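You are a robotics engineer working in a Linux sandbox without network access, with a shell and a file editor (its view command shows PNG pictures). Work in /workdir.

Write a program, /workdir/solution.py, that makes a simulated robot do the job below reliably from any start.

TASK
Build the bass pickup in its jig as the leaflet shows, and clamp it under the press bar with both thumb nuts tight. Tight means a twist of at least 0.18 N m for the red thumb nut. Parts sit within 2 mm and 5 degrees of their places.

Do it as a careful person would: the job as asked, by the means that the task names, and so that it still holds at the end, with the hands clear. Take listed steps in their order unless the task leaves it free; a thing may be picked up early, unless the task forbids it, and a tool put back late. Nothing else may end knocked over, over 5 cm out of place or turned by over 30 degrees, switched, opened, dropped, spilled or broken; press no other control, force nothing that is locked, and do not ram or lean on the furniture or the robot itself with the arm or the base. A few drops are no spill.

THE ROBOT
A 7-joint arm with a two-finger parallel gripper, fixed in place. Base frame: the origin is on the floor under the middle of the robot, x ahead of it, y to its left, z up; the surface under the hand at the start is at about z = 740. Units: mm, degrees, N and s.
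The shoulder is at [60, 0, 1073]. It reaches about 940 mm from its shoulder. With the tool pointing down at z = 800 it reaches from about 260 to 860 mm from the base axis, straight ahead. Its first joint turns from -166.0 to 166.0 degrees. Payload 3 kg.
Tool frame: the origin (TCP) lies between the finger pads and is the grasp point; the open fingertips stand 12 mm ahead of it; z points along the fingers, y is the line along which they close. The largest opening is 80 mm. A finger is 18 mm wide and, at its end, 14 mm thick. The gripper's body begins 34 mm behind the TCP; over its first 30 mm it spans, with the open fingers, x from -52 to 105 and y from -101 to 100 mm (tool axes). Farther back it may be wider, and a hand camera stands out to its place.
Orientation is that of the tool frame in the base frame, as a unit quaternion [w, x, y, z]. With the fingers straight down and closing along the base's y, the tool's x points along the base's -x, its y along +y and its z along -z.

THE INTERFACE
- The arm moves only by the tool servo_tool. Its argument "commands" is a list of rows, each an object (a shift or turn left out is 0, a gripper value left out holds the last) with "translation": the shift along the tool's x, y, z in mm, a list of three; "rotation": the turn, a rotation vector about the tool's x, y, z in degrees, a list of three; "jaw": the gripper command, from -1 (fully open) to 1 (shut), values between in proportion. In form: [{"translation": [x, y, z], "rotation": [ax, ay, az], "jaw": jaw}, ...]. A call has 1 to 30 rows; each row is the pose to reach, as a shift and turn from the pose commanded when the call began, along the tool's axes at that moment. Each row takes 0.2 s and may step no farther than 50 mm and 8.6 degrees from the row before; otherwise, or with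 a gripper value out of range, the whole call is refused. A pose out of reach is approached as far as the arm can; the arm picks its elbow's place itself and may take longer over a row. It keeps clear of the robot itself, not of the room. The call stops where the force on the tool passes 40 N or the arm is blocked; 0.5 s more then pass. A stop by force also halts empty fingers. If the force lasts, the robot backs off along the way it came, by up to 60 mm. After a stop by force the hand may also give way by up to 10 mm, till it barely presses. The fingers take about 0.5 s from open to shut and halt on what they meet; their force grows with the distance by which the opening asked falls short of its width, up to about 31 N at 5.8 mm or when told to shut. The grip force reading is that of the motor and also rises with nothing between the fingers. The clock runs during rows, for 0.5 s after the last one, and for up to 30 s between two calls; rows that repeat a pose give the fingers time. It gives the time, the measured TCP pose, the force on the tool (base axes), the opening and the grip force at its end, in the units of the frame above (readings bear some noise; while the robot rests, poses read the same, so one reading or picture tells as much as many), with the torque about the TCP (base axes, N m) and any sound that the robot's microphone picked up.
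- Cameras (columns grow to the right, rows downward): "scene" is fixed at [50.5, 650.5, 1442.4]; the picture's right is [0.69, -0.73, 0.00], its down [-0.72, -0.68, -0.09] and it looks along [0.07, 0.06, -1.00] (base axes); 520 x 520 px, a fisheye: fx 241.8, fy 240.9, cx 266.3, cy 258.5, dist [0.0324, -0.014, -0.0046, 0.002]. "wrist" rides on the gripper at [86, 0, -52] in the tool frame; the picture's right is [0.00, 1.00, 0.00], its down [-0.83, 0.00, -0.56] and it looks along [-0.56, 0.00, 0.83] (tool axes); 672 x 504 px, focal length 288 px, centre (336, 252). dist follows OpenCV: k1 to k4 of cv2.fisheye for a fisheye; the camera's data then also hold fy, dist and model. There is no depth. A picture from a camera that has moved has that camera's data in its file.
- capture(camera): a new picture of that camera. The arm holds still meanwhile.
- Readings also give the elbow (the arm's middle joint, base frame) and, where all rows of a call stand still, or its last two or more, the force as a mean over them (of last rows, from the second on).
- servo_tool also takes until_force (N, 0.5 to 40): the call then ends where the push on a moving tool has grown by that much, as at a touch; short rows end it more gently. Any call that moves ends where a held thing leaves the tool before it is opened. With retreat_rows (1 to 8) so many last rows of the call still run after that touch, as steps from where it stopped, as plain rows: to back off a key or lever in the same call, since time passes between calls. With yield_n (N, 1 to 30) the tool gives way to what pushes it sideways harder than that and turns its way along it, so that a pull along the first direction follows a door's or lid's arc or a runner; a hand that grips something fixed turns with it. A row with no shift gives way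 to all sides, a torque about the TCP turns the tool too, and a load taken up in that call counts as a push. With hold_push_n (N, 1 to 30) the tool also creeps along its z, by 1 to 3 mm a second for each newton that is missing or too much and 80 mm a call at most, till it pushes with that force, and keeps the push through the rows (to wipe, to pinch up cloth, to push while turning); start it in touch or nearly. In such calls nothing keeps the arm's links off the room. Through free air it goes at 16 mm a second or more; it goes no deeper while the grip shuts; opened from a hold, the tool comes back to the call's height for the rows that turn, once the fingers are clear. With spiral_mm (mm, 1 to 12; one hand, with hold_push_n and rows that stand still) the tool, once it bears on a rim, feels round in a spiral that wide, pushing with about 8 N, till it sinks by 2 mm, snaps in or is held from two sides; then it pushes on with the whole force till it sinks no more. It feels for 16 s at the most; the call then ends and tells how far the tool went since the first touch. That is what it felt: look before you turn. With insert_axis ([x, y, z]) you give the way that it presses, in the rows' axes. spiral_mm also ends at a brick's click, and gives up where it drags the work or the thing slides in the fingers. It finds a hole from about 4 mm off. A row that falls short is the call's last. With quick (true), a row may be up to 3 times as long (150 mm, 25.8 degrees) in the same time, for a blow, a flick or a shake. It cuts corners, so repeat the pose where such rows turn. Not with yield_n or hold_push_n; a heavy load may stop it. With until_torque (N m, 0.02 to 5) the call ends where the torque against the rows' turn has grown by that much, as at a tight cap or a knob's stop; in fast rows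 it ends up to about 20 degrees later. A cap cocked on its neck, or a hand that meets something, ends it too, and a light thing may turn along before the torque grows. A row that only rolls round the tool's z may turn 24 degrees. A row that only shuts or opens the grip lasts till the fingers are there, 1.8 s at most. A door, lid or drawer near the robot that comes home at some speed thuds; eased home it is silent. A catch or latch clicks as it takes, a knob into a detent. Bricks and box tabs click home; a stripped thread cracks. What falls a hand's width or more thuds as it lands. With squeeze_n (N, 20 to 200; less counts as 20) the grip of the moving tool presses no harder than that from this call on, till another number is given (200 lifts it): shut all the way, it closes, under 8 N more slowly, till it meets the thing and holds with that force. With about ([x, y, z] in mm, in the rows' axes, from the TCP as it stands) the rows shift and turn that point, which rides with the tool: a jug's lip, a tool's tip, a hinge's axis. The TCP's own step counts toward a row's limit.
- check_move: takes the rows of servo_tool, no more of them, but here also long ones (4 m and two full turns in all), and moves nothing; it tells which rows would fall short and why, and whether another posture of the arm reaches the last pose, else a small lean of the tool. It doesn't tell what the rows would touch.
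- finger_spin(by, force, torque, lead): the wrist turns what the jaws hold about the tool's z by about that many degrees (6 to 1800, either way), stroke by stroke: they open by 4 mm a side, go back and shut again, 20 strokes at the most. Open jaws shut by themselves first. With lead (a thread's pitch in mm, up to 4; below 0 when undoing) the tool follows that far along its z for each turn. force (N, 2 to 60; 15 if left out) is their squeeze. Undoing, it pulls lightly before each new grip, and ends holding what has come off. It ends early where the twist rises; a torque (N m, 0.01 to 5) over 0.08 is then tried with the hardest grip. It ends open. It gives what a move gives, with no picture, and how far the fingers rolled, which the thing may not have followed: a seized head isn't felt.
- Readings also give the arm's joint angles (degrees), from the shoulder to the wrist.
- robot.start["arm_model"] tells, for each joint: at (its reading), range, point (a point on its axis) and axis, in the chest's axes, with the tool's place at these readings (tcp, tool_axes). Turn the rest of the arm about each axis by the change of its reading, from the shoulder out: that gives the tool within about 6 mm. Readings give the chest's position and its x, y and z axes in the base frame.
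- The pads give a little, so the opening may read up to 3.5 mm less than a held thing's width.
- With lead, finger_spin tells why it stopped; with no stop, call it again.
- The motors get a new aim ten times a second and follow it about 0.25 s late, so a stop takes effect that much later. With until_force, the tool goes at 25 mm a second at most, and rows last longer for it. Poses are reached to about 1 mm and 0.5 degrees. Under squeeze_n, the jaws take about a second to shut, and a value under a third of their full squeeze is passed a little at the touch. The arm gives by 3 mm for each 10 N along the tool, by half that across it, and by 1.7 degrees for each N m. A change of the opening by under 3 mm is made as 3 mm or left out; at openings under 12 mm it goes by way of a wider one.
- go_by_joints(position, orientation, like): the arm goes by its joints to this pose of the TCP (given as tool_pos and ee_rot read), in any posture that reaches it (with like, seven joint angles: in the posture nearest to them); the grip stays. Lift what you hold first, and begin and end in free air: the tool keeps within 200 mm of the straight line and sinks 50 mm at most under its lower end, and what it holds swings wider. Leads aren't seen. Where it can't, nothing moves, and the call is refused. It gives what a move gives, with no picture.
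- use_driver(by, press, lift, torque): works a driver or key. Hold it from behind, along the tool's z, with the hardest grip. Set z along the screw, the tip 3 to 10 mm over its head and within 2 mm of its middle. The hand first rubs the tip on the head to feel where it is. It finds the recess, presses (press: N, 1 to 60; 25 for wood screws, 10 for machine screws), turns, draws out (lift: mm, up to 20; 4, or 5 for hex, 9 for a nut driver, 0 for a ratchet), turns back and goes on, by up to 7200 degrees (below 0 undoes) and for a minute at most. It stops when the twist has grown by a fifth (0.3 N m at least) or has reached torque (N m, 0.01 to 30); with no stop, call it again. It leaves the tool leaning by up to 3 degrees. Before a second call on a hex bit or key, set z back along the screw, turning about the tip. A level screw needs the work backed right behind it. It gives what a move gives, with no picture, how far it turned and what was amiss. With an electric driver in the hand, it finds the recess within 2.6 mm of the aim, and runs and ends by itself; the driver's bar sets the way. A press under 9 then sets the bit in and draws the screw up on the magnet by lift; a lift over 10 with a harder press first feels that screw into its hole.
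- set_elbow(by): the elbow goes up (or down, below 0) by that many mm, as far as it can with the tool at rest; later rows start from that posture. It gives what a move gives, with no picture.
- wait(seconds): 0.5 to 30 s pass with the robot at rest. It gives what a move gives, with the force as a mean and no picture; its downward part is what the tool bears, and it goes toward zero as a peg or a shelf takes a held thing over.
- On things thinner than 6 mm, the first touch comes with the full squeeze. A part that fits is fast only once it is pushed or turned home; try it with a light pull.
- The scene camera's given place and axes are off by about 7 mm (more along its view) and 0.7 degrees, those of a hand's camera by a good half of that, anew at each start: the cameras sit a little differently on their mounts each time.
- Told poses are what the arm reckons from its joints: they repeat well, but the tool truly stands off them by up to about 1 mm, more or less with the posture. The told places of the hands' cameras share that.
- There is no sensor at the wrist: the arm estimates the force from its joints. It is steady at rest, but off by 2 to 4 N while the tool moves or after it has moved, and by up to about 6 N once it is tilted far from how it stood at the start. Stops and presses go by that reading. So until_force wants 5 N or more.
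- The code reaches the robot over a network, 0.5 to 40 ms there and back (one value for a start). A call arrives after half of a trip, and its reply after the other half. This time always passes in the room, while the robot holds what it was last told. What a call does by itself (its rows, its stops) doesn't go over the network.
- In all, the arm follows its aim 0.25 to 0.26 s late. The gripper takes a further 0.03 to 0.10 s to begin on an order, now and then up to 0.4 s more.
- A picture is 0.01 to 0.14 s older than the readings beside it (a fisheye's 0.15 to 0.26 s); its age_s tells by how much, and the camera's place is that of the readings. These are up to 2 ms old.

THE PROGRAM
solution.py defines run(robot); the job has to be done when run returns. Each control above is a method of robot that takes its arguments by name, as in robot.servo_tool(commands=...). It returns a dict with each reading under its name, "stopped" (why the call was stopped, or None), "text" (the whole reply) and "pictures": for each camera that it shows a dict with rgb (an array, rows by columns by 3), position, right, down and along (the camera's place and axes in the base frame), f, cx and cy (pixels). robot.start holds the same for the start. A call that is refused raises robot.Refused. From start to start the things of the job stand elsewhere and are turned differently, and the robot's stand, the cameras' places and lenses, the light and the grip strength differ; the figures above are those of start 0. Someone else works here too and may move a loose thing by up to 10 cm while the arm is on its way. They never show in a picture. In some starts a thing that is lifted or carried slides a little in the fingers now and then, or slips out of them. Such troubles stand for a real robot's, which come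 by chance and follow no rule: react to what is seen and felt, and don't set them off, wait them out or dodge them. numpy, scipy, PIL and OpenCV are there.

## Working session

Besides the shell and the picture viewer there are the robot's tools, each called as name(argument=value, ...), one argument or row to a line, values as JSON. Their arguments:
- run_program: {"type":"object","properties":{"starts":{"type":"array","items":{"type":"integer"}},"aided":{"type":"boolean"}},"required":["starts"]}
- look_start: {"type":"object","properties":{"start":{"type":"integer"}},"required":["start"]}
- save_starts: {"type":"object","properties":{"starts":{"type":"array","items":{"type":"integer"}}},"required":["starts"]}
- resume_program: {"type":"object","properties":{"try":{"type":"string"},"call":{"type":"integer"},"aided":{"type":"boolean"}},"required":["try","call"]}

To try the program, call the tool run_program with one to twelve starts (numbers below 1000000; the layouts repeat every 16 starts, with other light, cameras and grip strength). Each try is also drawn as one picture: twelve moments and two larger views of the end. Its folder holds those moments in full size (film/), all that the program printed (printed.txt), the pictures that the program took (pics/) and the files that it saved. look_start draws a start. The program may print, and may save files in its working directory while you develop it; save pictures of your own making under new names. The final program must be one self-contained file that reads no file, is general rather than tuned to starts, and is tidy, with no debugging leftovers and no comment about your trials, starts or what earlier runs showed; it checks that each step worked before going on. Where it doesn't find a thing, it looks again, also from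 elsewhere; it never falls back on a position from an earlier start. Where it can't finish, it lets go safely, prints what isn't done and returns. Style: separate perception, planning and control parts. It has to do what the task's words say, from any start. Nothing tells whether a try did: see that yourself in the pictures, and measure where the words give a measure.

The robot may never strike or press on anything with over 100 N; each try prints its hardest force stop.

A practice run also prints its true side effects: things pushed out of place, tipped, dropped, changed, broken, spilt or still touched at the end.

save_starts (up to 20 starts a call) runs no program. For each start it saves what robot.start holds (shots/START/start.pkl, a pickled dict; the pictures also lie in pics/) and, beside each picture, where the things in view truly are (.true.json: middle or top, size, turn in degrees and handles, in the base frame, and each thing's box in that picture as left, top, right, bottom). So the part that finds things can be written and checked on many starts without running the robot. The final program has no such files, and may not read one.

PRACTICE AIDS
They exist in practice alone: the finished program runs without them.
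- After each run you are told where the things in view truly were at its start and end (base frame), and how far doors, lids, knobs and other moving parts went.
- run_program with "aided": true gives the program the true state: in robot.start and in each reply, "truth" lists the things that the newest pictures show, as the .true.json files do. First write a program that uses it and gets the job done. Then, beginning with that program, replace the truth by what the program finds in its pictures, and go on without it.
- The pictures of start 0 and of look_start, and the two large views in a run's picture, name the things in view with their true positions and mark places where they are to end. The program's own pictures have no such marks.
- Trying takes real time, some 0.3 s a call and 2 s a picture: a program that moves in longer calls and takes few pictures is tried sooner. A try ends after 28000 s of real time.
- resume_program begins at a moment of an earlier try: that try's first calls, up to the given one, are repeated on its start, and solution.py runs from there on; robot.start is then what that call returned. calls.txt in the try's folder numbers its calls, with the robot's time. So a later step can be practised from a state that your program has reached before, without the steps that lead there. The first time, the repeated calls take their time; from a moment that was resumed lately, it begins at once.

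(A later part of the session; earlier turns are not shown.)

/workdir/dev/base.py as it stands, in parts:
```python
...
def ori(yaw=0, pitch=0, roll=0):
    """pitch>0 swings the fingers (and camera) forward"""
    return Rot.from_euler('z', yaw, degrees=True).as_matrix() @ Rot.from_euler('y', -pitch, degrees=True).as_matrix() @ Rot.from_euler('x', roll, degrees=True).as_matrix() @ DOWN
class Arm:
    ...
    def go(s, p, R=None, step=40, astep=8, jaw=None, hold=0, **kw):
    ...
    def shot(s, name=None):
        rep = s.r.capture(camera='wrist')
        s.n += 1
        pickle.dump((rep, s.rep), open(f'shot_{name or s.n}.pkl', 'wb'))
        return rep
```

View /workdir/view/a.png

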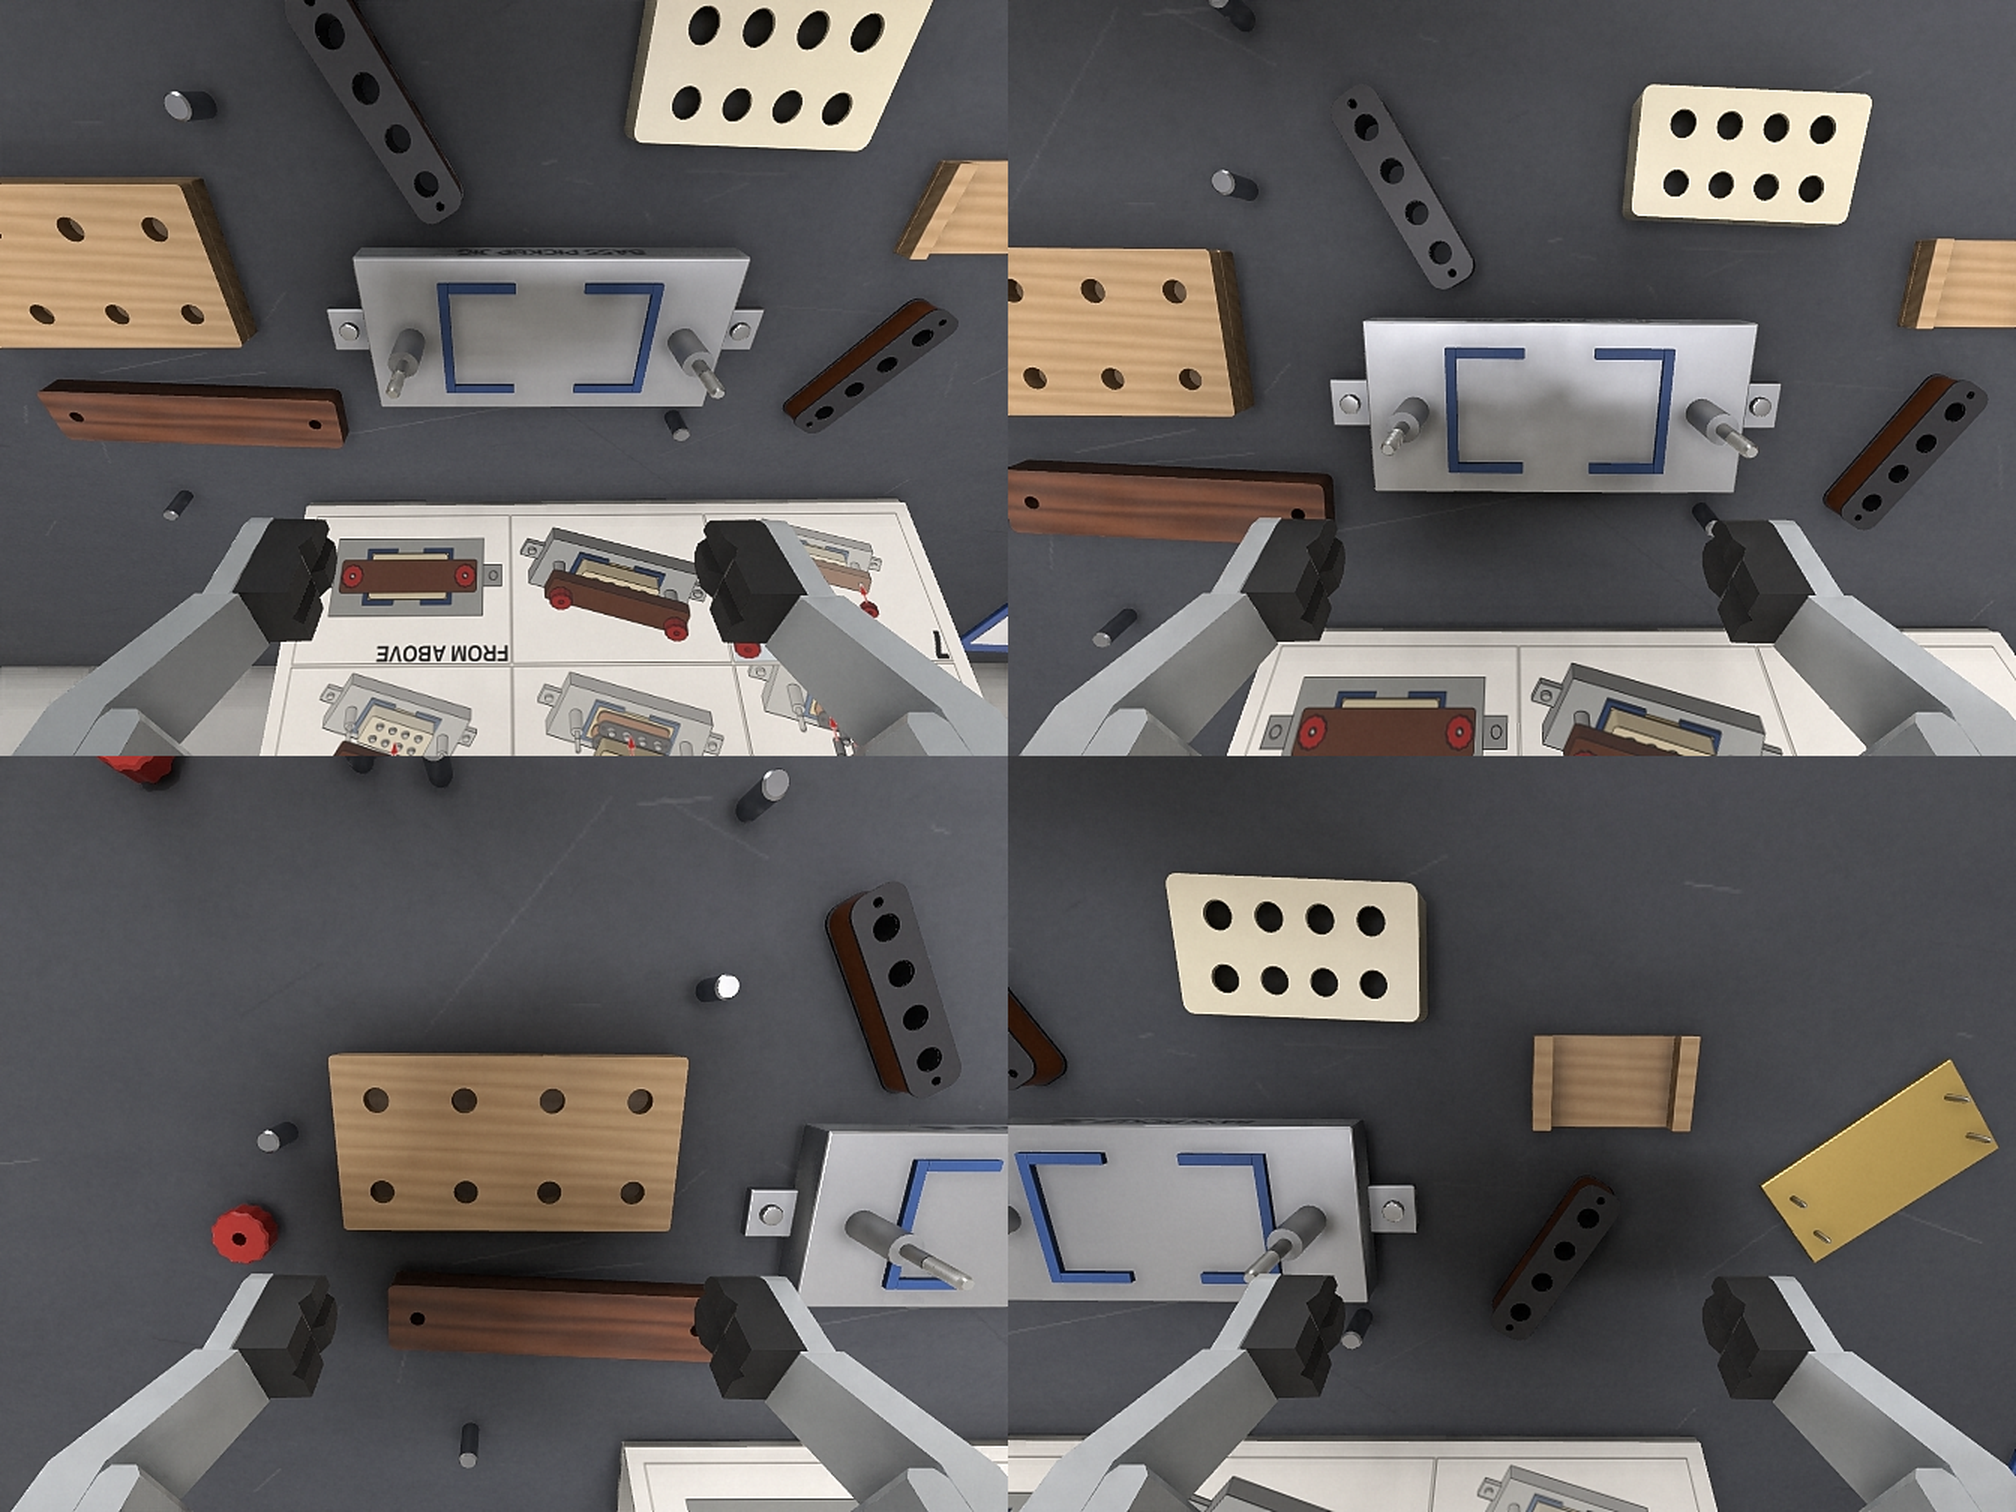

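View /workdir/view/g2.png

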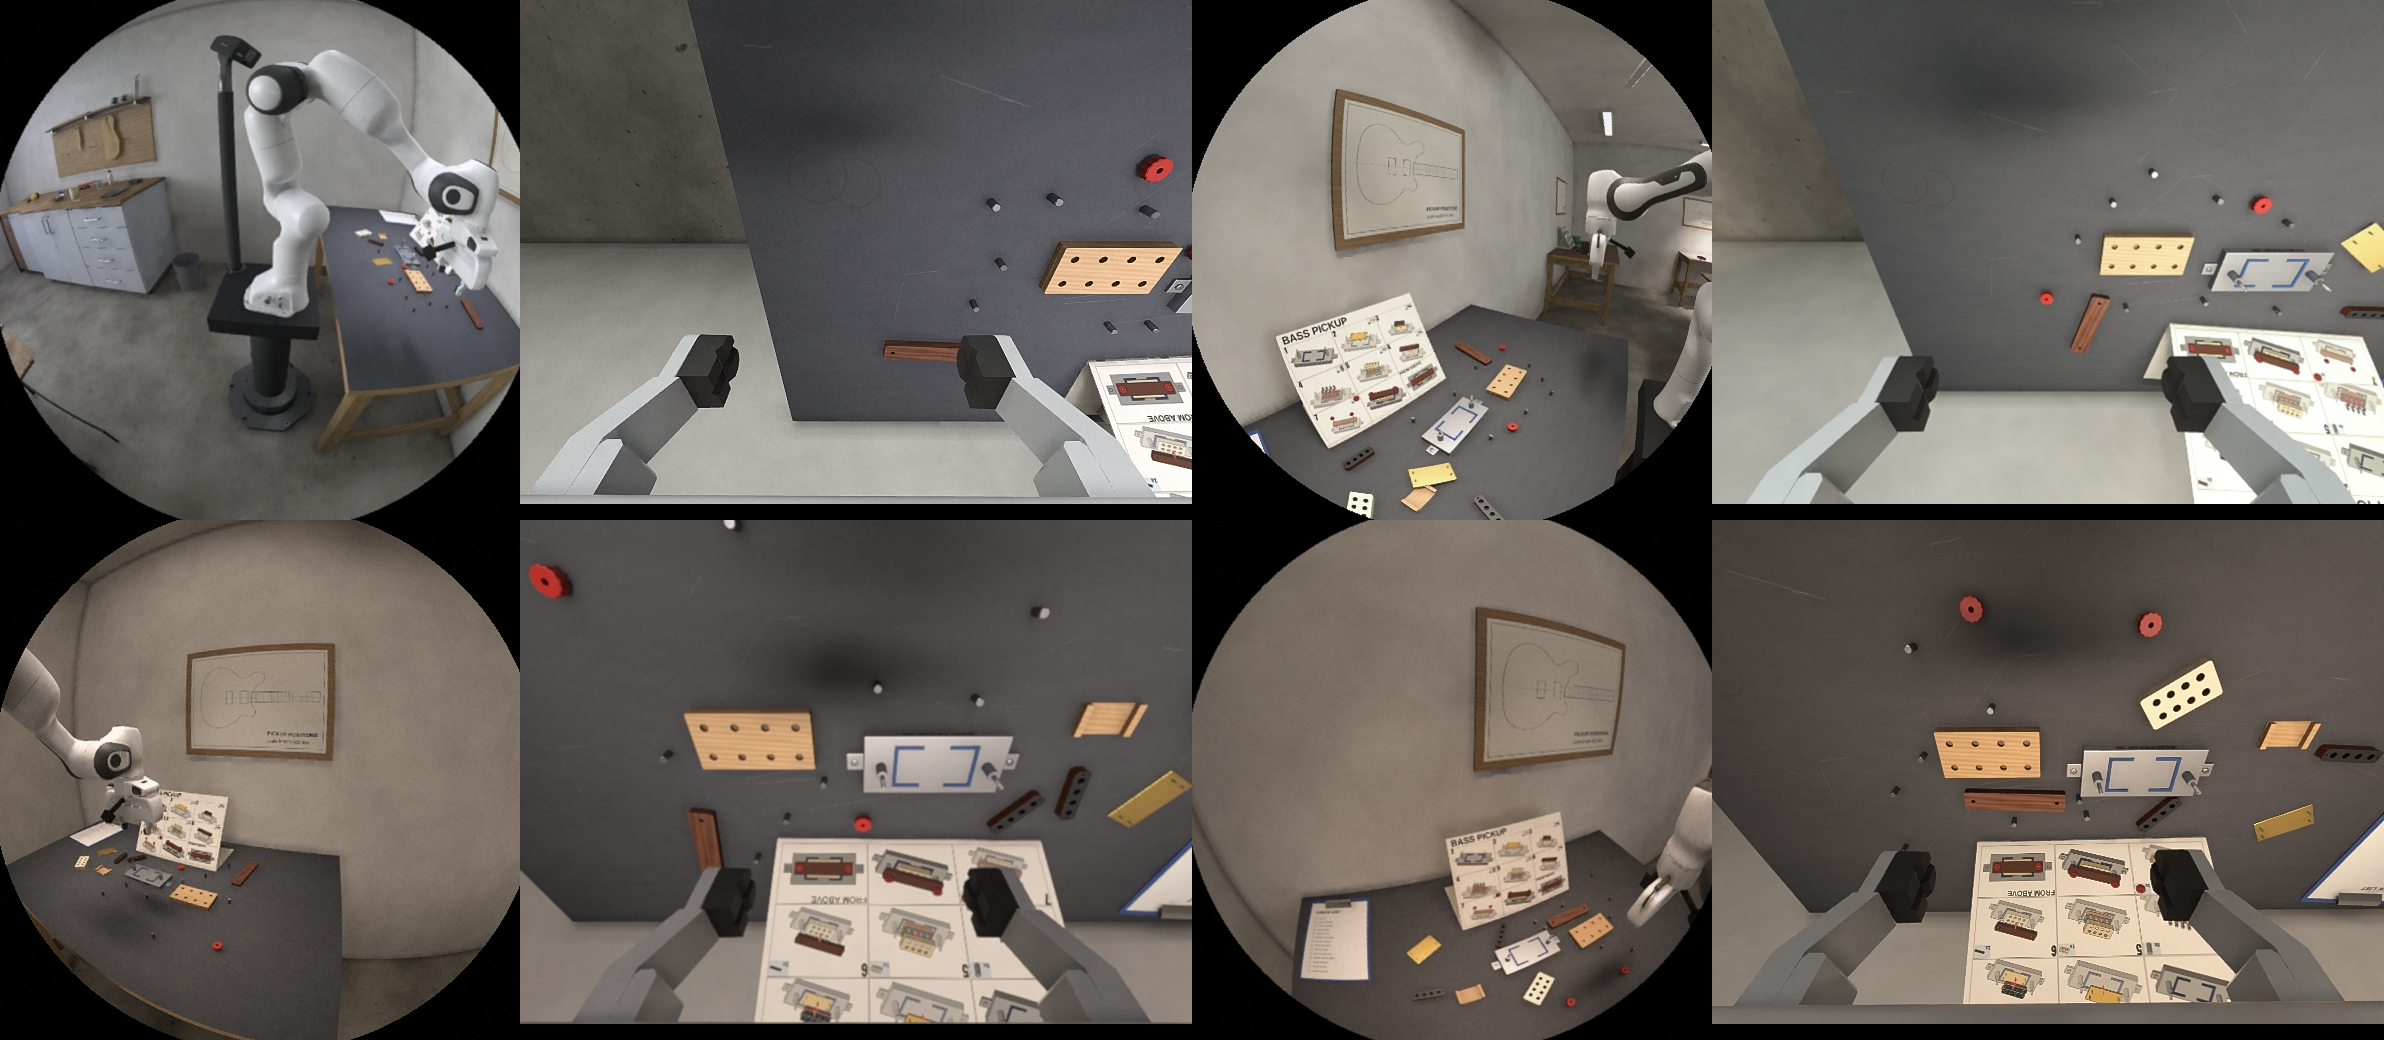

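View /workdir/view/g3.png

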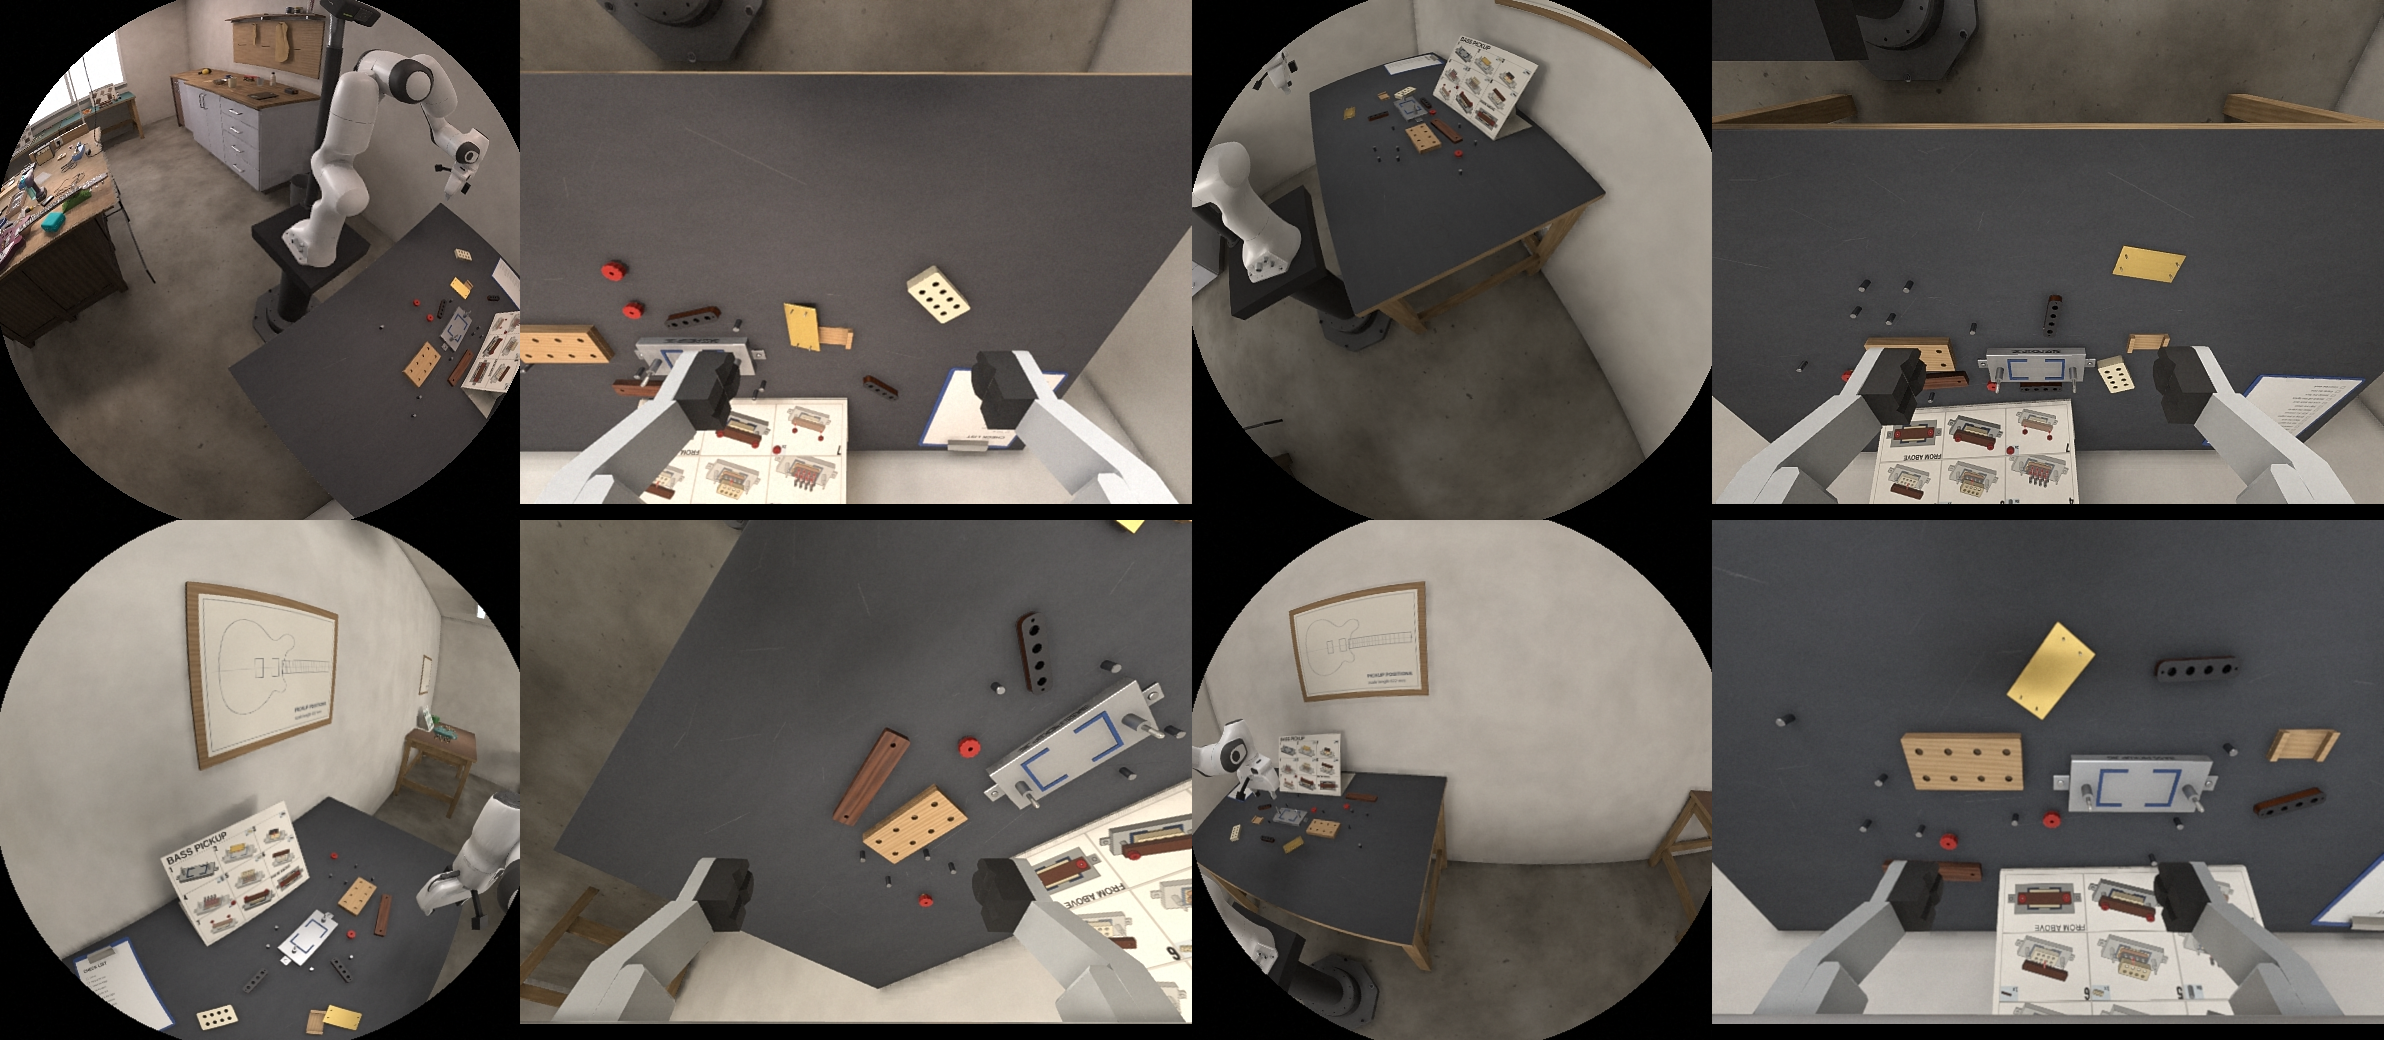

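```bash
cd /workdir; cat >> dev/base.py <<'EOF'
CAM_T = np.array([86.0, 0, -52]); ALONG = np.array([-0.5612, 0, 0.8277])
def look_pose(target, dist, yaw, pitch, roll=0):
    R = ori(yaw, pitch, roll)
    return np.array(target, float) - R @ ALONG * dist - R @ CAM_T, R
EOF
cat dev/base.py > solution.py; cat >> solution.py <<'EOF'
def run(robot):
    a = Arm(robot)
    T = {}
    for t in robot.start['truth']: T.setdefault(t['name'], []).append(t)
    s0 = abs(robot.start['tool_pos'][1] + 193.3) < 1
    def orbit(name, tgt, views):
        for i, (d, yaw, pitch) in enumerate(views):
            p, R = look_pose(tgt, d, yaw, pitch)
            if np.linalg.norm(p - a.cp) > 60: a.go(a.cp + [0, 0, 50]); a.go(p + [0, 0, 50], R)
            r = a.go(p, R, hold=3)
            print(name, i, np.round(a.p - p, 1), np.round(np.degrees(Rot.from_matrix(R.T @ a.R).as_rotvec()), 2), r['joint angles'])
            a.shot(f'{name}_{i}')
    a.go([500, 100, 950], ori())
    if s0:
        orbit('jig', [640, 275, 760], [(175, 0, 0), (175, 0, -30), (175, 45, -15), (175, 90, -15), (175, 90, 0), (240, 45, 20), (240, 0, 25), (175, -45, -15), (175, -90, -15), (175, -135, 0), (300, 0, -20)])
        orbit('coil', [548, 232, 750], [(165, 30, 0), (165, 30, -30), (165, -60, 0), (165, -60, -30), (220, -60, 25)])
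        orbit('cover', [534, 375, 750], [(165, 0, 0), (165, 0, -30), (165, 90, 0), (220, 45, 25)])
        orbit('bar', [700, 100, 750], [(165, 0, 0), (165, 0, -25), (165, -90, -10)])
        orbit('nut', [462, -58, 750], [(120, 0, 0), (120, 0, -30), (120, -60, -15), (170, -30, 25)])
        orbit('mag', [468, 49, 750], [(130, 0, 0), (130, 0, -30), (130, -60, -15), (170, -30, 25)])
    else:
        orbit('plate', [457, 257, 742], [(125, 0, 0), (125, 0, -30), (125, 80, 0), (125, 80, -30), (170, 40, 25), (190, 0, 30), (125, -60, -10)])
        orbit('jig', [640, 275, 760], [(175, 0, 0), (175, 0, -30), (175, 45, -15), (175, 90, -15), (175, 90, 0), (240, 45, 20), (240, 0, 25), (175, -45, -15), (175, -90, -15), (175, -135, 0), (300, 0, -20)])
    a.go(a.cp + [0, 0, 100])
    a.go([680, 330, 960], ori(0, 0))
    for j in (-1, -0.5, 0, 0.3, 0.5, 0.75, 1):
        r = a.go(a.cp, jaw=j, hold=6); print('jaw', j, r['grip_width'], r['gripper_force']); a.shot(f'jaw_{j}')
    a.go([550, 100, 900], ori(0, 0), jaw=-1)
    for k in range(3):
        r = robot.wait(seconds=0.5); print('wait', r['tool_pos'], r['ee_rot'], r['contact_force'])
    for d in ([0.2, 0, 0], [0.2, 0, 0], [0.2, 0, 0], [-0.2, 0, 0], [-0.5, 0, 0], [0, 0.3, 0], [0, 0.3, 0], [0, -1, 0], [0, 0, -0.3], [0, 0, -0.3], [0, 0, 2], [0, 0, 0]):
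        r = a.go(a.cp + d); print(d, a.cp, r['tool_pos'], r['ee_rot'], r['contact_force'])
EOF
```

```text
(no output)
```

run_program(
  starts=[0,3],
  aided=true,
)

```text
start 0: the program ran to its end; ended at 142 s after 123 calls; force stops 0; side effects: none; picture: runs/003_start0/film.png
truly, at the start (base frame, mm): brass baseplate middle [623.0, 626.0, 746.0], turned 129.0 degrees; wound coil middle [548.0, 232.0, 747.0], turned 30.0 degrees; wound coil middle [669.0, 477.0, 747.0], turned -31.0 degrees; rod magnet middle [777.0, 56.0, 749.0], turned 62.0 degrees; rod magnet middle [468.0, 49.0, 749.0], turned 139.0 degrees; rod magnet middle [545.0, 158.0, 749.0], turned -25.0 degrees; rod magnet middle [479.0, 166.0, 749.0], turned 120.0 degrees; rod magnet middle [464.0, 19.0, 749.0], turned 17.0 degrees; rod magnet middle [607.0, -25.0, 749.0], turned -66.0 degrees; pickup cover shell middle [534.0, 375.0, 748.0], turned -92.0 degrees; press bar middle [700.0, 100.0, 746.0], turned -93.0 degrees; red thumb nut middle [654.0, -45.0, 747.0], turned -86.0 degrees; red thumb nut middle [462.0, -58.0, 747.0], turned -138.0 degrees; magnet holder middle [610.0, 75.0, 748.0], turned -90.0 degrees
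truly, at the end (base frame, mm): brass baseplate middle [623.0, 626.0, 746.0], turned 129.0 degrees; wound coil middle [548.0, 232.0, 747.0], turned 30.0 degrees; wound coil middle [669.0, 477.0, 747.0], turned -31.0 degrees; rod magnet middle [777.0, 56.0, 749.0], turned 62.0 degrees; rod magnet middle [468.0, 49.0, 749.0], turned 139.0 degrees; rod magnet middle [545.0, 158.0, 749.0], turned -25.0 degrees; rod magnet middle [894.0, 78.0, 749.0], turned 47.0 degrees; rod magnet middle [479.0, 166.0, 749.0], turned 120.0 degrees; rod magnet middle [464.0, 19.0, 749.0], turned 17.0 degrees; rod magnet middle [607.0, -25.0, 749.0], turned -66.0 degrees; rod magnet middle [706.0, 381.0, 749.0], turned 14.0 degrees; pickup cover shell middle [534.0, 375.0, 748.0], turned -92.0 degrees; press bar middle [700.0, 100.0, 746.0], turned -93.0 degrees; red thumb nut middle [654.0, -45.0, 747.0], turned -86.0 degrees; red thumb nut middle [462.0, -58.0, 747.0], turned -138.0 degrees; magnet holder middle [610.0, 75.0, 748.0], turned -90.0 degrees
9.3, 103.3, 34.2, -85.0]
bar 0 [ 8.9  1.8 -1.9] [-0.69 -0.34 -2.75] [62.0, 64.2, -65.4, 99.6, 66.8, 63.8, -29.3]
bar 1 [ 8.4  3.7 -1.5] [ 0.22 -0.27 -3.12] [35.3, 74.5, -57.6, 55.5, 53.0, 98.3, -13.9]
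bar 2 [ 9.2  2.3 -1.6] [ 0.17  0.79 -2.91] [58.5, 66.3, -67.5, 97.9, 77.2, 72.1, 53.8]
nut 0 [17.5 -8.2 -6.2] [-0.8  -0.11 -2.75] [68.4, 52.8, -67.5, 139.8, 78.6, 49.5, -62.5]
nut 1 [17.9 -6.6 -5.8] [ 0.66 -0.09 -2.91] [55.0, 63.7, -64.0, 116.5, 51.0, 77.3, -44.2]
nut 2 [18.8 -8.3 -6.4] [ 0.06  0.73 -3.08] [57.5, 59.3, -69.7, 132.4, 76.1, 71.4, -7.9]
nut 3 [ 16.2 -11.7  -5.9] [-2.08  0.21 -1.95] [97.7, 63.1, -71.5, 158.4, 117.6, 39.0, -44.7]
mag 0 [11.7 -8.6 -4.3] [-0.69 -0.46 -2.98] [87.7, 58.1, -72.4, 141.8, 82.3, 55.2, -49.9]
mag 1 [11.8 -7.  -4.1] [ 0.66 -0.43 -2.91] [67.7, 64.0, -66.7, 116.9, 55.4, 82.8, -36.0]
mag 2 [13.1 -9.  -4.3] [-0.15  0.59 -3.11] [75.7, 61.1, -73.7, 136.4, 81.4, 74.2, 2.5]
mag 3 [ 11.7 -11.3  -4.2] [-1.94  0.39 -2.1 ] [117.7, 72.2, -70.9, 157.4, 109.2, 42.5, -16.5]
jaw -1 80.0 0.1
jaw -0.5 60.0 0.0
jaw 0 40.0 0.0
jaw 0.3 28.1 0.0
jaw 0.5 20.0 0.1
jaw 0.75 10.0 0.0
jaw 1 0.0 24.2
wait [558.9, 93.6, 896.7] [0.003, -0.026, 1.0, 0.007] [0.6, -0.3, 0.1]
wait [558.9, 93.6, 896.7] [0.003, -0.025, 1.0, 0.007] [0.6, -0.2, 0.1]
wait [558.9, 93.6, 896.7] [0.003, -0.025, 1.0, 0.007] [0.6, -0.2, 0.1]
[0.2, 0, 0] [550.2 100.  900. ] [558.9, 93.6, 896.7] [0.003, -0.026, 1.0, 0.007] [0.6, -0.2, 0.0]
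[0.2, 0, 0] [550.4 100.  900. ] [559.7, 92.7, 896.9] [0.003, -0.025, 1.0, 0.007] [0.9, -0.4, 0.2]
[0.2, 0, 0] [550.6 100.  900. ] [559.3, 93.1, 897.0] [0.003, -0.026, 1.0, 0.007] [0.6, 0.1, 0.7]
[-0.2, 0, 0] [550.4 100.  900. ] [559.3, 93.1, 897.0] [0.003, -0.026, 1.0, 0.007] [0.6, 0.1, 0.7]
[-0.5, 0, 0] [549.9 100.  900. ] [559.3, 93.1, 897.0] [0.003, -0.026, 1.0, 0.007] [0.5, 0.1, 0.7]
[0, 0.3, 0] [549.9 100.3 900. ] [559.3, 93.1, 897.0] [0.003, -0.026, 1.0, 0.007] [0.5, 0.2, 0.7]
[0, 0.3, 0] [549.9 100.6 900. ] [558.5, 94.1, 896.8] [0.003, -0.025, 1.0, 0.007] [0.9, 0.0, 0.8]
[0, -1, 0] [549.9  99.6 900. ] [559.2, 93.3, 896.8] [0.003, -0.026, 1.0, 0.007] [0.4, 0.3, 1.1]
[0, 0, -0.3] [549.9  99.6 899.7] [559.2, 93.2, 896.8] [0.003, -0.025, 1.0, 0.007] [0.4, 0.2, 1.1]
[0, 0, -0.3] [549.9  99.6 899.4] [559.2, 93.2, 896.8] [0.003, -0.025, 1.0, 0.007] [0.4, 0.3, 1.1]
[0, 0, 2] [549.9  99.6 901.4] [559.3, 93.0, 898.3] [0.003, -0.025, 1.0, 0.007] [0.3, 0.3, 0.4]
[0, 0, 0] [549.9  99.6 901.4] [559.3, 93.1, 898.3] [0.003, -0.026, 1.0, 0.007] [0.4, 0.4, 0.4]

start 3: the program ran to its end; ended at 85 s after 85 calls; force stops 0; side effects: none; picture: runs/003_start3/film.png
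truly, at the start (base frame, mm): brass baseplate middle [457.0, 257.0, 746.0], turned -97.0 degrees; wound coil middle [712.0, 493.0, 747.0], turned -90.0 degrees; rod magnet middle [905.0, 88.0, 749.0], turned -153.0 degrees; rod magnet middle [751.0, 394.0, 749.0], turned 77.0 degrees; rod magnet middle [724.0, 292.0, 749.0], turned 79.0 degrees; rod magnet middle [492.0, 175.0, 749.0], turned -50.0 degrees; rod magnet middle [599.0, 189.0, 749.0], turned -31.0 degrees; rod magnet middle [788.0, 42.0, 749.0], turned -4.0 degrees; rod magnet middle [773.0, 281.0, 749.0], turned 111.0 degrees; rod magnet middle [592.0, 417.0, 749.0], turned 165.0 degrees; pickup cover shell middle [567.0, 636.0, 748.0], turned 155.0 degrees; press bar middle [718.0, 65.0, 746.0], turned -104.0 degrees; red thumb nut middle [648.0, -89.0, 747.0], turned 119.0 degrees; red thumb nut middle [475.0, 77.0, 747.0], turned 46.0 degrees; magnet holder middle [610.0, 75.0, 748.0], turned -90.0 degrees
truly, at the end (base frame, mm): brass baseplate middle [463.0, 270.0, 746.0], turned -103.0 degrees; wound coil middle [444.0, 512.0, 747.0], turned -110.0 degrees; pickup cover shell middle [567.0, 636.0, 748.0], turned 155.0 degrees; press bar middle [718.0, 65.0, 746.0], turned -104.0 degrees; plate rest middle [585.0, 500.0, 745.0], turned -90.0 degrees
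-17.31 -24.96  35.48] [6.1, 39.5, 26.5, 109.2, 164.0, -32.7, -101.4]
jig 2 [-191.2  -47.   -54.3] [-17.91 -12.21  78.29] [7.5, 39.3, 26.2, 109.4, 161.8, -33.0, -101.9]
jig 3 [-183.7  -49.6  -55.2] [-22.93 -12.05 119.65] [10.3, 38.8, 23.2, 109.3, 164.2, -32.7, -107.0]
jig 4 [-204.1  -12.6  -60.5] [  8.79 -11.95 121.55] [36.7, 32.5, 7.4, 119.4, 145.9, -24.1, -74.4]
jig 5 [-151.    80.7  -82.2] [24.33 -2.39 89.34] [59.0, 36.6, -9.8, 113.1, 155.9, -29.3, -59.2]
jig 6 [-114.6   16.4  -74.5] [11.25  5.2  47.48] [59.6, 36.9, -9.8, 112.7, 156.0, -29.5, -57.9]
jig 7 [-159.   -60.5  -91.7] [-15.36  10.5   45.32] [-24.0, 54.3, 48.1, 110.4, 151.5, -25.5, -53.5]
jig 8 [-159.3  -53.4  -90.5] [-7.5  10.03 47.39] [-9.3, 39.3, 32.8, 119.9, 163.0, -9.8, -10.4]
jig 9 [-146.2  -66.7  -89.6] [10.52  3.33 47.85] [2.5, 47.4, 25.1, 101.2, 164.8, -32.1, 35.4]
jig 10 [-148.4  -66.1 -180.4] [-33.08  11.74 116.28] [-21.7, 48.2, 48.4, 112.6, 152.5, -28.0, -19.2]
jaw -1 80.0 0.1
jaw -0.5 60.0 0.1
jaw 0 40.0 0.0
jaw 0.3 28.0 0.0
jaw 0.5 20.0 0.0
jaw 0.75 10.0 0.1
jaw 1 0.0 26.2
wait [368.1, 439.1, 862.7] [-0.157, 0.864, 0.471, 0.083] [-0.8, 1.2, 0.3]
wait [368.0, 439.1, 862.7] [-0.157, 0.864, 0.471, 0.083] [-0.9, 1.1, 0.3]
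wait [368.0, 439.1, 862.7] [-0.157, 0.864, 0.471, 0.083] [-0.8, 1.1, 0.4]
[0.2, 0, 0] [550.2 100.  900. ] [368.1, 439.1, 862.7] [-0.157, 0.864, 0.471, 0.083] [-0.8, 1.1, 0.4]
[0.2, 0, 0] [550.4 100.  900. ] [367.5, 438.2, 862.9] [-0.156, 0.864, 0.471, 0.084] [-0.4, 1.7, -0.1]
[0.2, 0, 0] [550.6 100.  900. ] [367.4, 438.2, 862.8] [-0.157, 0.864, 0.471, 0.083] [-0.3, 1.7, -0.2]
[-0.2, 0, 0] [550.4 100.  900. ] [367.4, 438.2, 862.8] [-0.157, 0.864, 0.471, 0.083] [-0.3, 1.8, -0.1]
[-0.5, 0, 0] [549.9 100.  900. ] [368.3, 439.1, 862.7] [-0.157, 0.864, 0.471, 0.083] [-0.3, 1.1, 0.3]
[0, 0.3, 0] [549.9 100.3 900. ] [368.4, 439.1, 862.8] [-0.157, 0.864, 0.471, 0.083] [-0.3, 1.1, 0.3]
[0, 0.3, 0] [549.9 100.6 900. ] [369.0, 438.3, 862.7] [-0.157, 0.864, 0.471, 0.083] [-0.7, 1.6, 0.1]
[0, -1, 0] [549.9  99.6 900. ] [368.0, 439.1, 863.0] [-0.157, 0.864, 0.471, 0.083] [-0.5, 1.4, 0.0]
[0, 0, -0.3] [549.9  99.6 899.7] [368.0, 439.1, 863.0] [-0.157, 0.864, 0.471, 0.083] [-0.6, 1.4, 0.0]
[0, 0, -0.3] [549.9  99.6 899.4] [368.0, 439.0, 863.0] [-0.157, 0.864, 0.471, 0.083] [-0.6, 1.3, 0.0]
[0, 0, 2] [549.9  99.6 901.4] [367.6, 438.0, 863.9] [-0.156, 0.864, 0.471, 0.084] [-0.8, 1.3, 0.8]
[0, 0, 0] [549.9  99.6 901.4] [367.7, 438.1, 864.0] [-0.156, 0.864, 0.471, 0.083] [-0.7, 1.3, 0.8]
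```

```bash
cd /workdir; head -22 runs/003_start0/printed.txt; echo; head -12 runs/003_start3/printed.txt; python3 -c "
import pickle
for n in ['plate_3','plate_4','plate_5','plate_6']:
    print(pickle.load(open(f'runs/003_start3/shot_{n}.pkl','rb'))[1]['text'])
"
```

```text
jig 0 [ 0.4 -0.5  0.5] [0. 0. 0.] [29.1, 31.0, -3.5, 109.1, 2.9, 40.0, 23.9]
jig 1 [0.3 0.1 0.3] [-0.08 -0.09 -0.14] [20.4, 58.5, 1.0, 58.3, 9.4, 91.3, 18.7]
jig 2 [0.  0.  0.8] [-0.17  0.11  0.02] [24.1, 41.4, 3.5, 88.0, -7.5, 65.3, -14.0]
jig 3 [0.7 0.3 0.8] [-0.01 -0.22  0.08] [22.4, 37.0, 7.8, 97.3, -21.6, 55.4, -47.1]
jig 4 [-0.2  0.4  1. ] [-0.08  0.24 -0.16] [11.4, 32.7, 13.8, 107.4, -11.5, 41.5, -58.3]
jig 5 [-0.6  0.2  0.6] [ 0.04 -0.05 -0.17] [3.8, 15.4, 19.0, 138.4, 18.8, 9.0, -41.8]
jig 6 [0.2 0.1 0.2] [-0.11 -0.07  0.02] [44.5, 16.5, -17.9, 136.8, -51.3, 8.2, 78.0]
jig 7 [ 0.2 -0.   0.4] [-0.03 -0.06 -0.05] [23.0, 35.9, -1.8, 99.3, 18.7, 52.4, 53.9]
jig 8 [ 0.3 -0.4  1. ] [0.06 0.03 0.17] [29.0, 30.7, -6.8, 111.0, 30.3, 36.3, 89.2]
jig 9 [-1.  -0.   1.3] [ 0.33  1.   -2.9 ] [85.2, 87.4, -86.7, 98.6, 89.0, 86.1, 118.7]
jig 10 [-1.1 -4.2  0.5] [-0.07 -0.42 -2.92] [73.3, 69.9, -86.0, 82.5, 66.7, 108.2, -11.6]
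coil 0 [ 2.6 -5.8 -1.3] [-0.49 -0.84 -2.88] [100.0, 76.7, -80.5, 124.4, 85.1, 74.7, -55.6]
coil 1 [ 1.7 -4.7 -0.5] [ 1.02 -0.78 -3.01] [78.6, 80.2, -77.2, 89.4, 61.1, 100.0, -41.3]
coil 2 [ 2.4 -6.1 -1.2] [-0.78  0.71 -2.87] [100.7, 82.8, -83.0, 123.1, 88.8, 80.3, 35.2]
coil 3 [ 4.  -4.8 -1.1] [ 0.82  0.5  -2.82] [77.2, 72.0, -77.0, 114.5, 90.8, 99.0, 22.6]
coil 4 [-1.5 -8.5  0. ] [-2.05  0.66 -2.33] [117.6, 81.9, -80.1, 123.8, 67.9, 62.5, 59.1]
cover 0 [-4.8 -7.2  1.2] [-1.03 -0.23 -2.98] [102.3, 64.8, -71.7, 113.2, 73.1, 64.4, -6.2]
cover 1 [-4.8 -4.6  1.4] [ 0.88 -0.43 -2.85] [71.6, 68.1, -61.3, 78.9, 62.1, 98.2, 0.8]
cover 2 [-5.2 -6.6  1.5] [ 0.32 -0.81 -2.92] [96.3, 53.7, -63.2, 113.9, 62.4, 54.7, -93.0]
cover 3 [ -1.6 -10.   -0.2] [-1.39 -0.85 -2.61] [112.3, 41.8, -68.5, 139.3, 103.3, 34.2, -85.0]
bar 0 [ 8.9  1.8 -1.9] [-0.69 -0.34 -2.75] [62.0, 64.2, -65.4, 99.6, 66.8, 63.8, -29.3]
bar 1 [ 8.4  3.7 -1.5] [ 0.22 -0.27 -3.12] [35.3, 74.5, -57.6, 55.5, 53.0, 98.3, -13.9]

plate 0 [-0.4 -0.5  0. ] [0. 0. 0.] [22.7, 22.0, 7.8, 139.0, -8.9, 19.4, 38.3]
plate 1 [-0.1 -0.2  0.3] [0.22 0.02 0.06] [11.5, 36.3, 15.4, 113.4, 4.2, 58.6, 23.2]
plate 2 [-0.3 -0.2  0.3] [-0.1  -0.24 -0.02] [7.9, 23.7, 22.6, 138.6, -24.8, 21.1, -28.1]
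plate 3 [-0.7 -0.6  0.8] [ 0.06 -0.07  0.34] [26.1, 34.3, 15.7, 116.7, -32.0, 59.2, -14.9]
plate 4 [ 0.1 -0.3 -0.2] [ 0.15  0.13 -0.28] [2.8, 19.1, 30.0, 161.7, 12.9, -23.6, -23.8]
plate 5 [ 0.2 -0.5 -0.1] [-0.39 -0.02 -0.13] [46.8, 22.9, 13.8, 152.7, 69.9, -32.7, -12.7]
plate 6 [-17.    2.3  11.5] [ -4.09 -12.13 -20.13] [19.6, 34.4, 18.2, 114.3, 154.9, -28.9, -83.9]
jig 0 [-179.3  -30.   -51.5] [-3.86 -5.37 38.79] [19.4, 34.6, 20.3, 114.8, 151.2, -29.1, -80.7]
jig 1 [-215.9  -39.3  -47.1] [-17.31 -24.96  35.48] [6.1, 39.5, 26.5, 109.2, 164.0, -32.7, -101.4]
jig 2 [-191.2  -47.   -54.3] [-17.91 -12.21  78.29] [7.5, 39.3, 26.2, 109.4, 161.8, -33.0, -101.9]
jig 3 [-183.7  -49.6  -55.2] [-22.93 -12.05 119.65] [10.3, 38.8, 23.2, 109.3, 164.2, -32.7, -107.0]
jig 4 [-204.1  -12.6  -60.5] [  8.79 -11.95 121.55] [36.7, 32.5, 7.4, 119.4, 145.9, -24.1, -74.4]
time_s: 12.9
tool_pos: [463.2, 295.3, 779.4]
ee_rot: [-0.197, -0.619, 0.742, -0.167]
contact_force: [0.9, 0.6, 0.7]
mean force: [0.88, 0.43, 0.88]
wrist_torque: [0.03, 0.0, -0.29]
grip_width: 80.0
gripper_force: 0.1
joint angles: [26.1, 34.3, 15.7, 116.7, -32.0, 59.2, -14.9]
elbow: [269.0, 126.9, 1288.7]
joints allow a turn about the tool's z of: [190.0, -210.0]
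chest position: [-0.1, 0.1, 1073.0]
chest axes: [[1.0, 0.0, 0.0], [0.0, 1.0, 0.0], [0.0, 0.0, 1.0]]
time_s: 18.1
tool_pos: [421.9, 227.1, 818.2]
ee_rot: [0.203, -0.336, 0.917, 0.072]
contact_force: [0.4, 2.3, 2.3]
mean force: [0.62, 1.97, 2.27]
wrist_torque: [-0.24, 0.07, -0.24]
grip_width: 80.0
gripper_force: 0.0
joint angles: [2.8, 19.1, 30.0, 161.7, 12.9, -23.6, -23.8]
elbow: [228.9, 50.1, 1347.9]
joints allow a turn about the tool's z of: [180.0, -250.0]
chest position: [-0.1, 0.1, 1073.0]
chest axes: [[1.0, 0.0, 0.0], [0.0, 1.0, 0.0], [0.0, 0.0, 1.0]]
time_s: 20.5
tool_pos: [386.7, 256.5, 822.7]
ee_rot: [0.259, -0.002, 0.966, 0.003]
contact_force: [1.0, 1.2, 1.2]
mean force: [1.04, 1.14, 1.08]
wrist_torque: [0.1, 0.08, -0.07]
grip_width: 80.0
gripper_force: 0.0
joint angles: [46.8, 22.9, 13.8, 152.7, 69.9, -32.7, -12.7]
elbow: [180.0, 157.0, 1333.0]
joints allow a turn about the tool's z of: [130.0, -340.0]
chest position: [-0.1, 0.1, 1073.0]
chest axes: [[1.0, 0.0, 0.0], [0.0, 1.0, 0.0], [0.0, 0.0, 1.0]]
time_s: 25.0
tool_pos: [452.3, 238.0, 801.4]
ee_rot: [0.042, 0.344, 0.937, 0.034]
contact_force: [-0.3, 1.6, 1.4]
mean force: [-0.25, 1.47, 1.33]
wrist_torque: [-0.1, -0.18, -0.18]
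grip_width: 80.0
gripper_force: 0.1
joint angles: [19.6, 34.4, 18.2, 114.3, 154.9, -28.9, -83.9]
elbow: [281.1, 106.1, 1288.8]
joints allow a turn about the tool's z of: [210.0, -140.0]
chest position: [-0.1, 0.1, 1073.0]
chest axes: [[1.0, 0.0, 0.0], [0.0, 1.0, 0.0], [0.0, 0.0, 1.0]]
```

```bash
cd /workdir; cat > dev/sheet.py <<'EOF'
import sys, pickle, numpy as np, cv2
def load(f):
    if f.endswith('.pkl'):
        r = pickle.load(open(f, 'rb'))
        if isinstance(r, tuple): r = r[0]
        return r['pictures']['wrist']['rgb']
    return cv2.imread(f)[:, :, ::-1]
def sheet(ims, out, cols=2, scale=1.0, gamma=1.0):
    h = max(i.shape[0] for i in ims); w = max(i.shape[1] for i in ims)
    rows = (len(ims) + cols - 1) // cols
    S = np.zeros((rows * h, cols * w, 3), np.uint8)
    for k, i in enumerate(ims): S[k // cols * h:k // cols * h + i.shape[0], k % cols * w:k % cols * w + i.shape[1]] = i
    if gamma != 1: S = (255 * (S / 255.) ** gamma).astype(np.uint8)
    if scale != 1: S = cv2.resize(S, None, fx=scale, fy=scale, interpolation=cv2.INTER_CUBIC if scale > 1 else cv2.INTER_AREA)
    cv2.imwrite(out, S[:, :, ::-1])
if __name__ == '__main__':
    import argparse
    ap = argparse.ArgumentParser(); ap.add_argument('f', nargs='+'); ap.add_argument('-c', type=int, default=2); ap.add_argument('-s', type=float, default=1); ap.add_argument('-g', type=float, default=1); ap.add_argument('-o', default='/workdir/view/a.png'); ap.add_argument('-r', default=None)
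    a = ap.parse_args()
    ims = [load(f) for f in a.f]
    if a.r:
        x0, y0, x1, y1 = map(int, a.r.split(',')); ims = [i[y0:y1, x0:x1] for i in ims]
    sheet(ims, a.o, a.c, a.s, a.g)
EOF
R=runs/003_start0; python3 dev/sheet.py $R/shot_jig_{0,1,4,5,6,8}.pkl -c 2 -s 1.8 -r 130,100,542,400 -o view/a.png
python3 dev/sheet.py $R/shot_jaw_{-1,0,0.5,1}.pkl -c 2 -s 2.5 -r 136,300,536,504 -g 0.6 -o view/b.png
```

```text
(no output)
```

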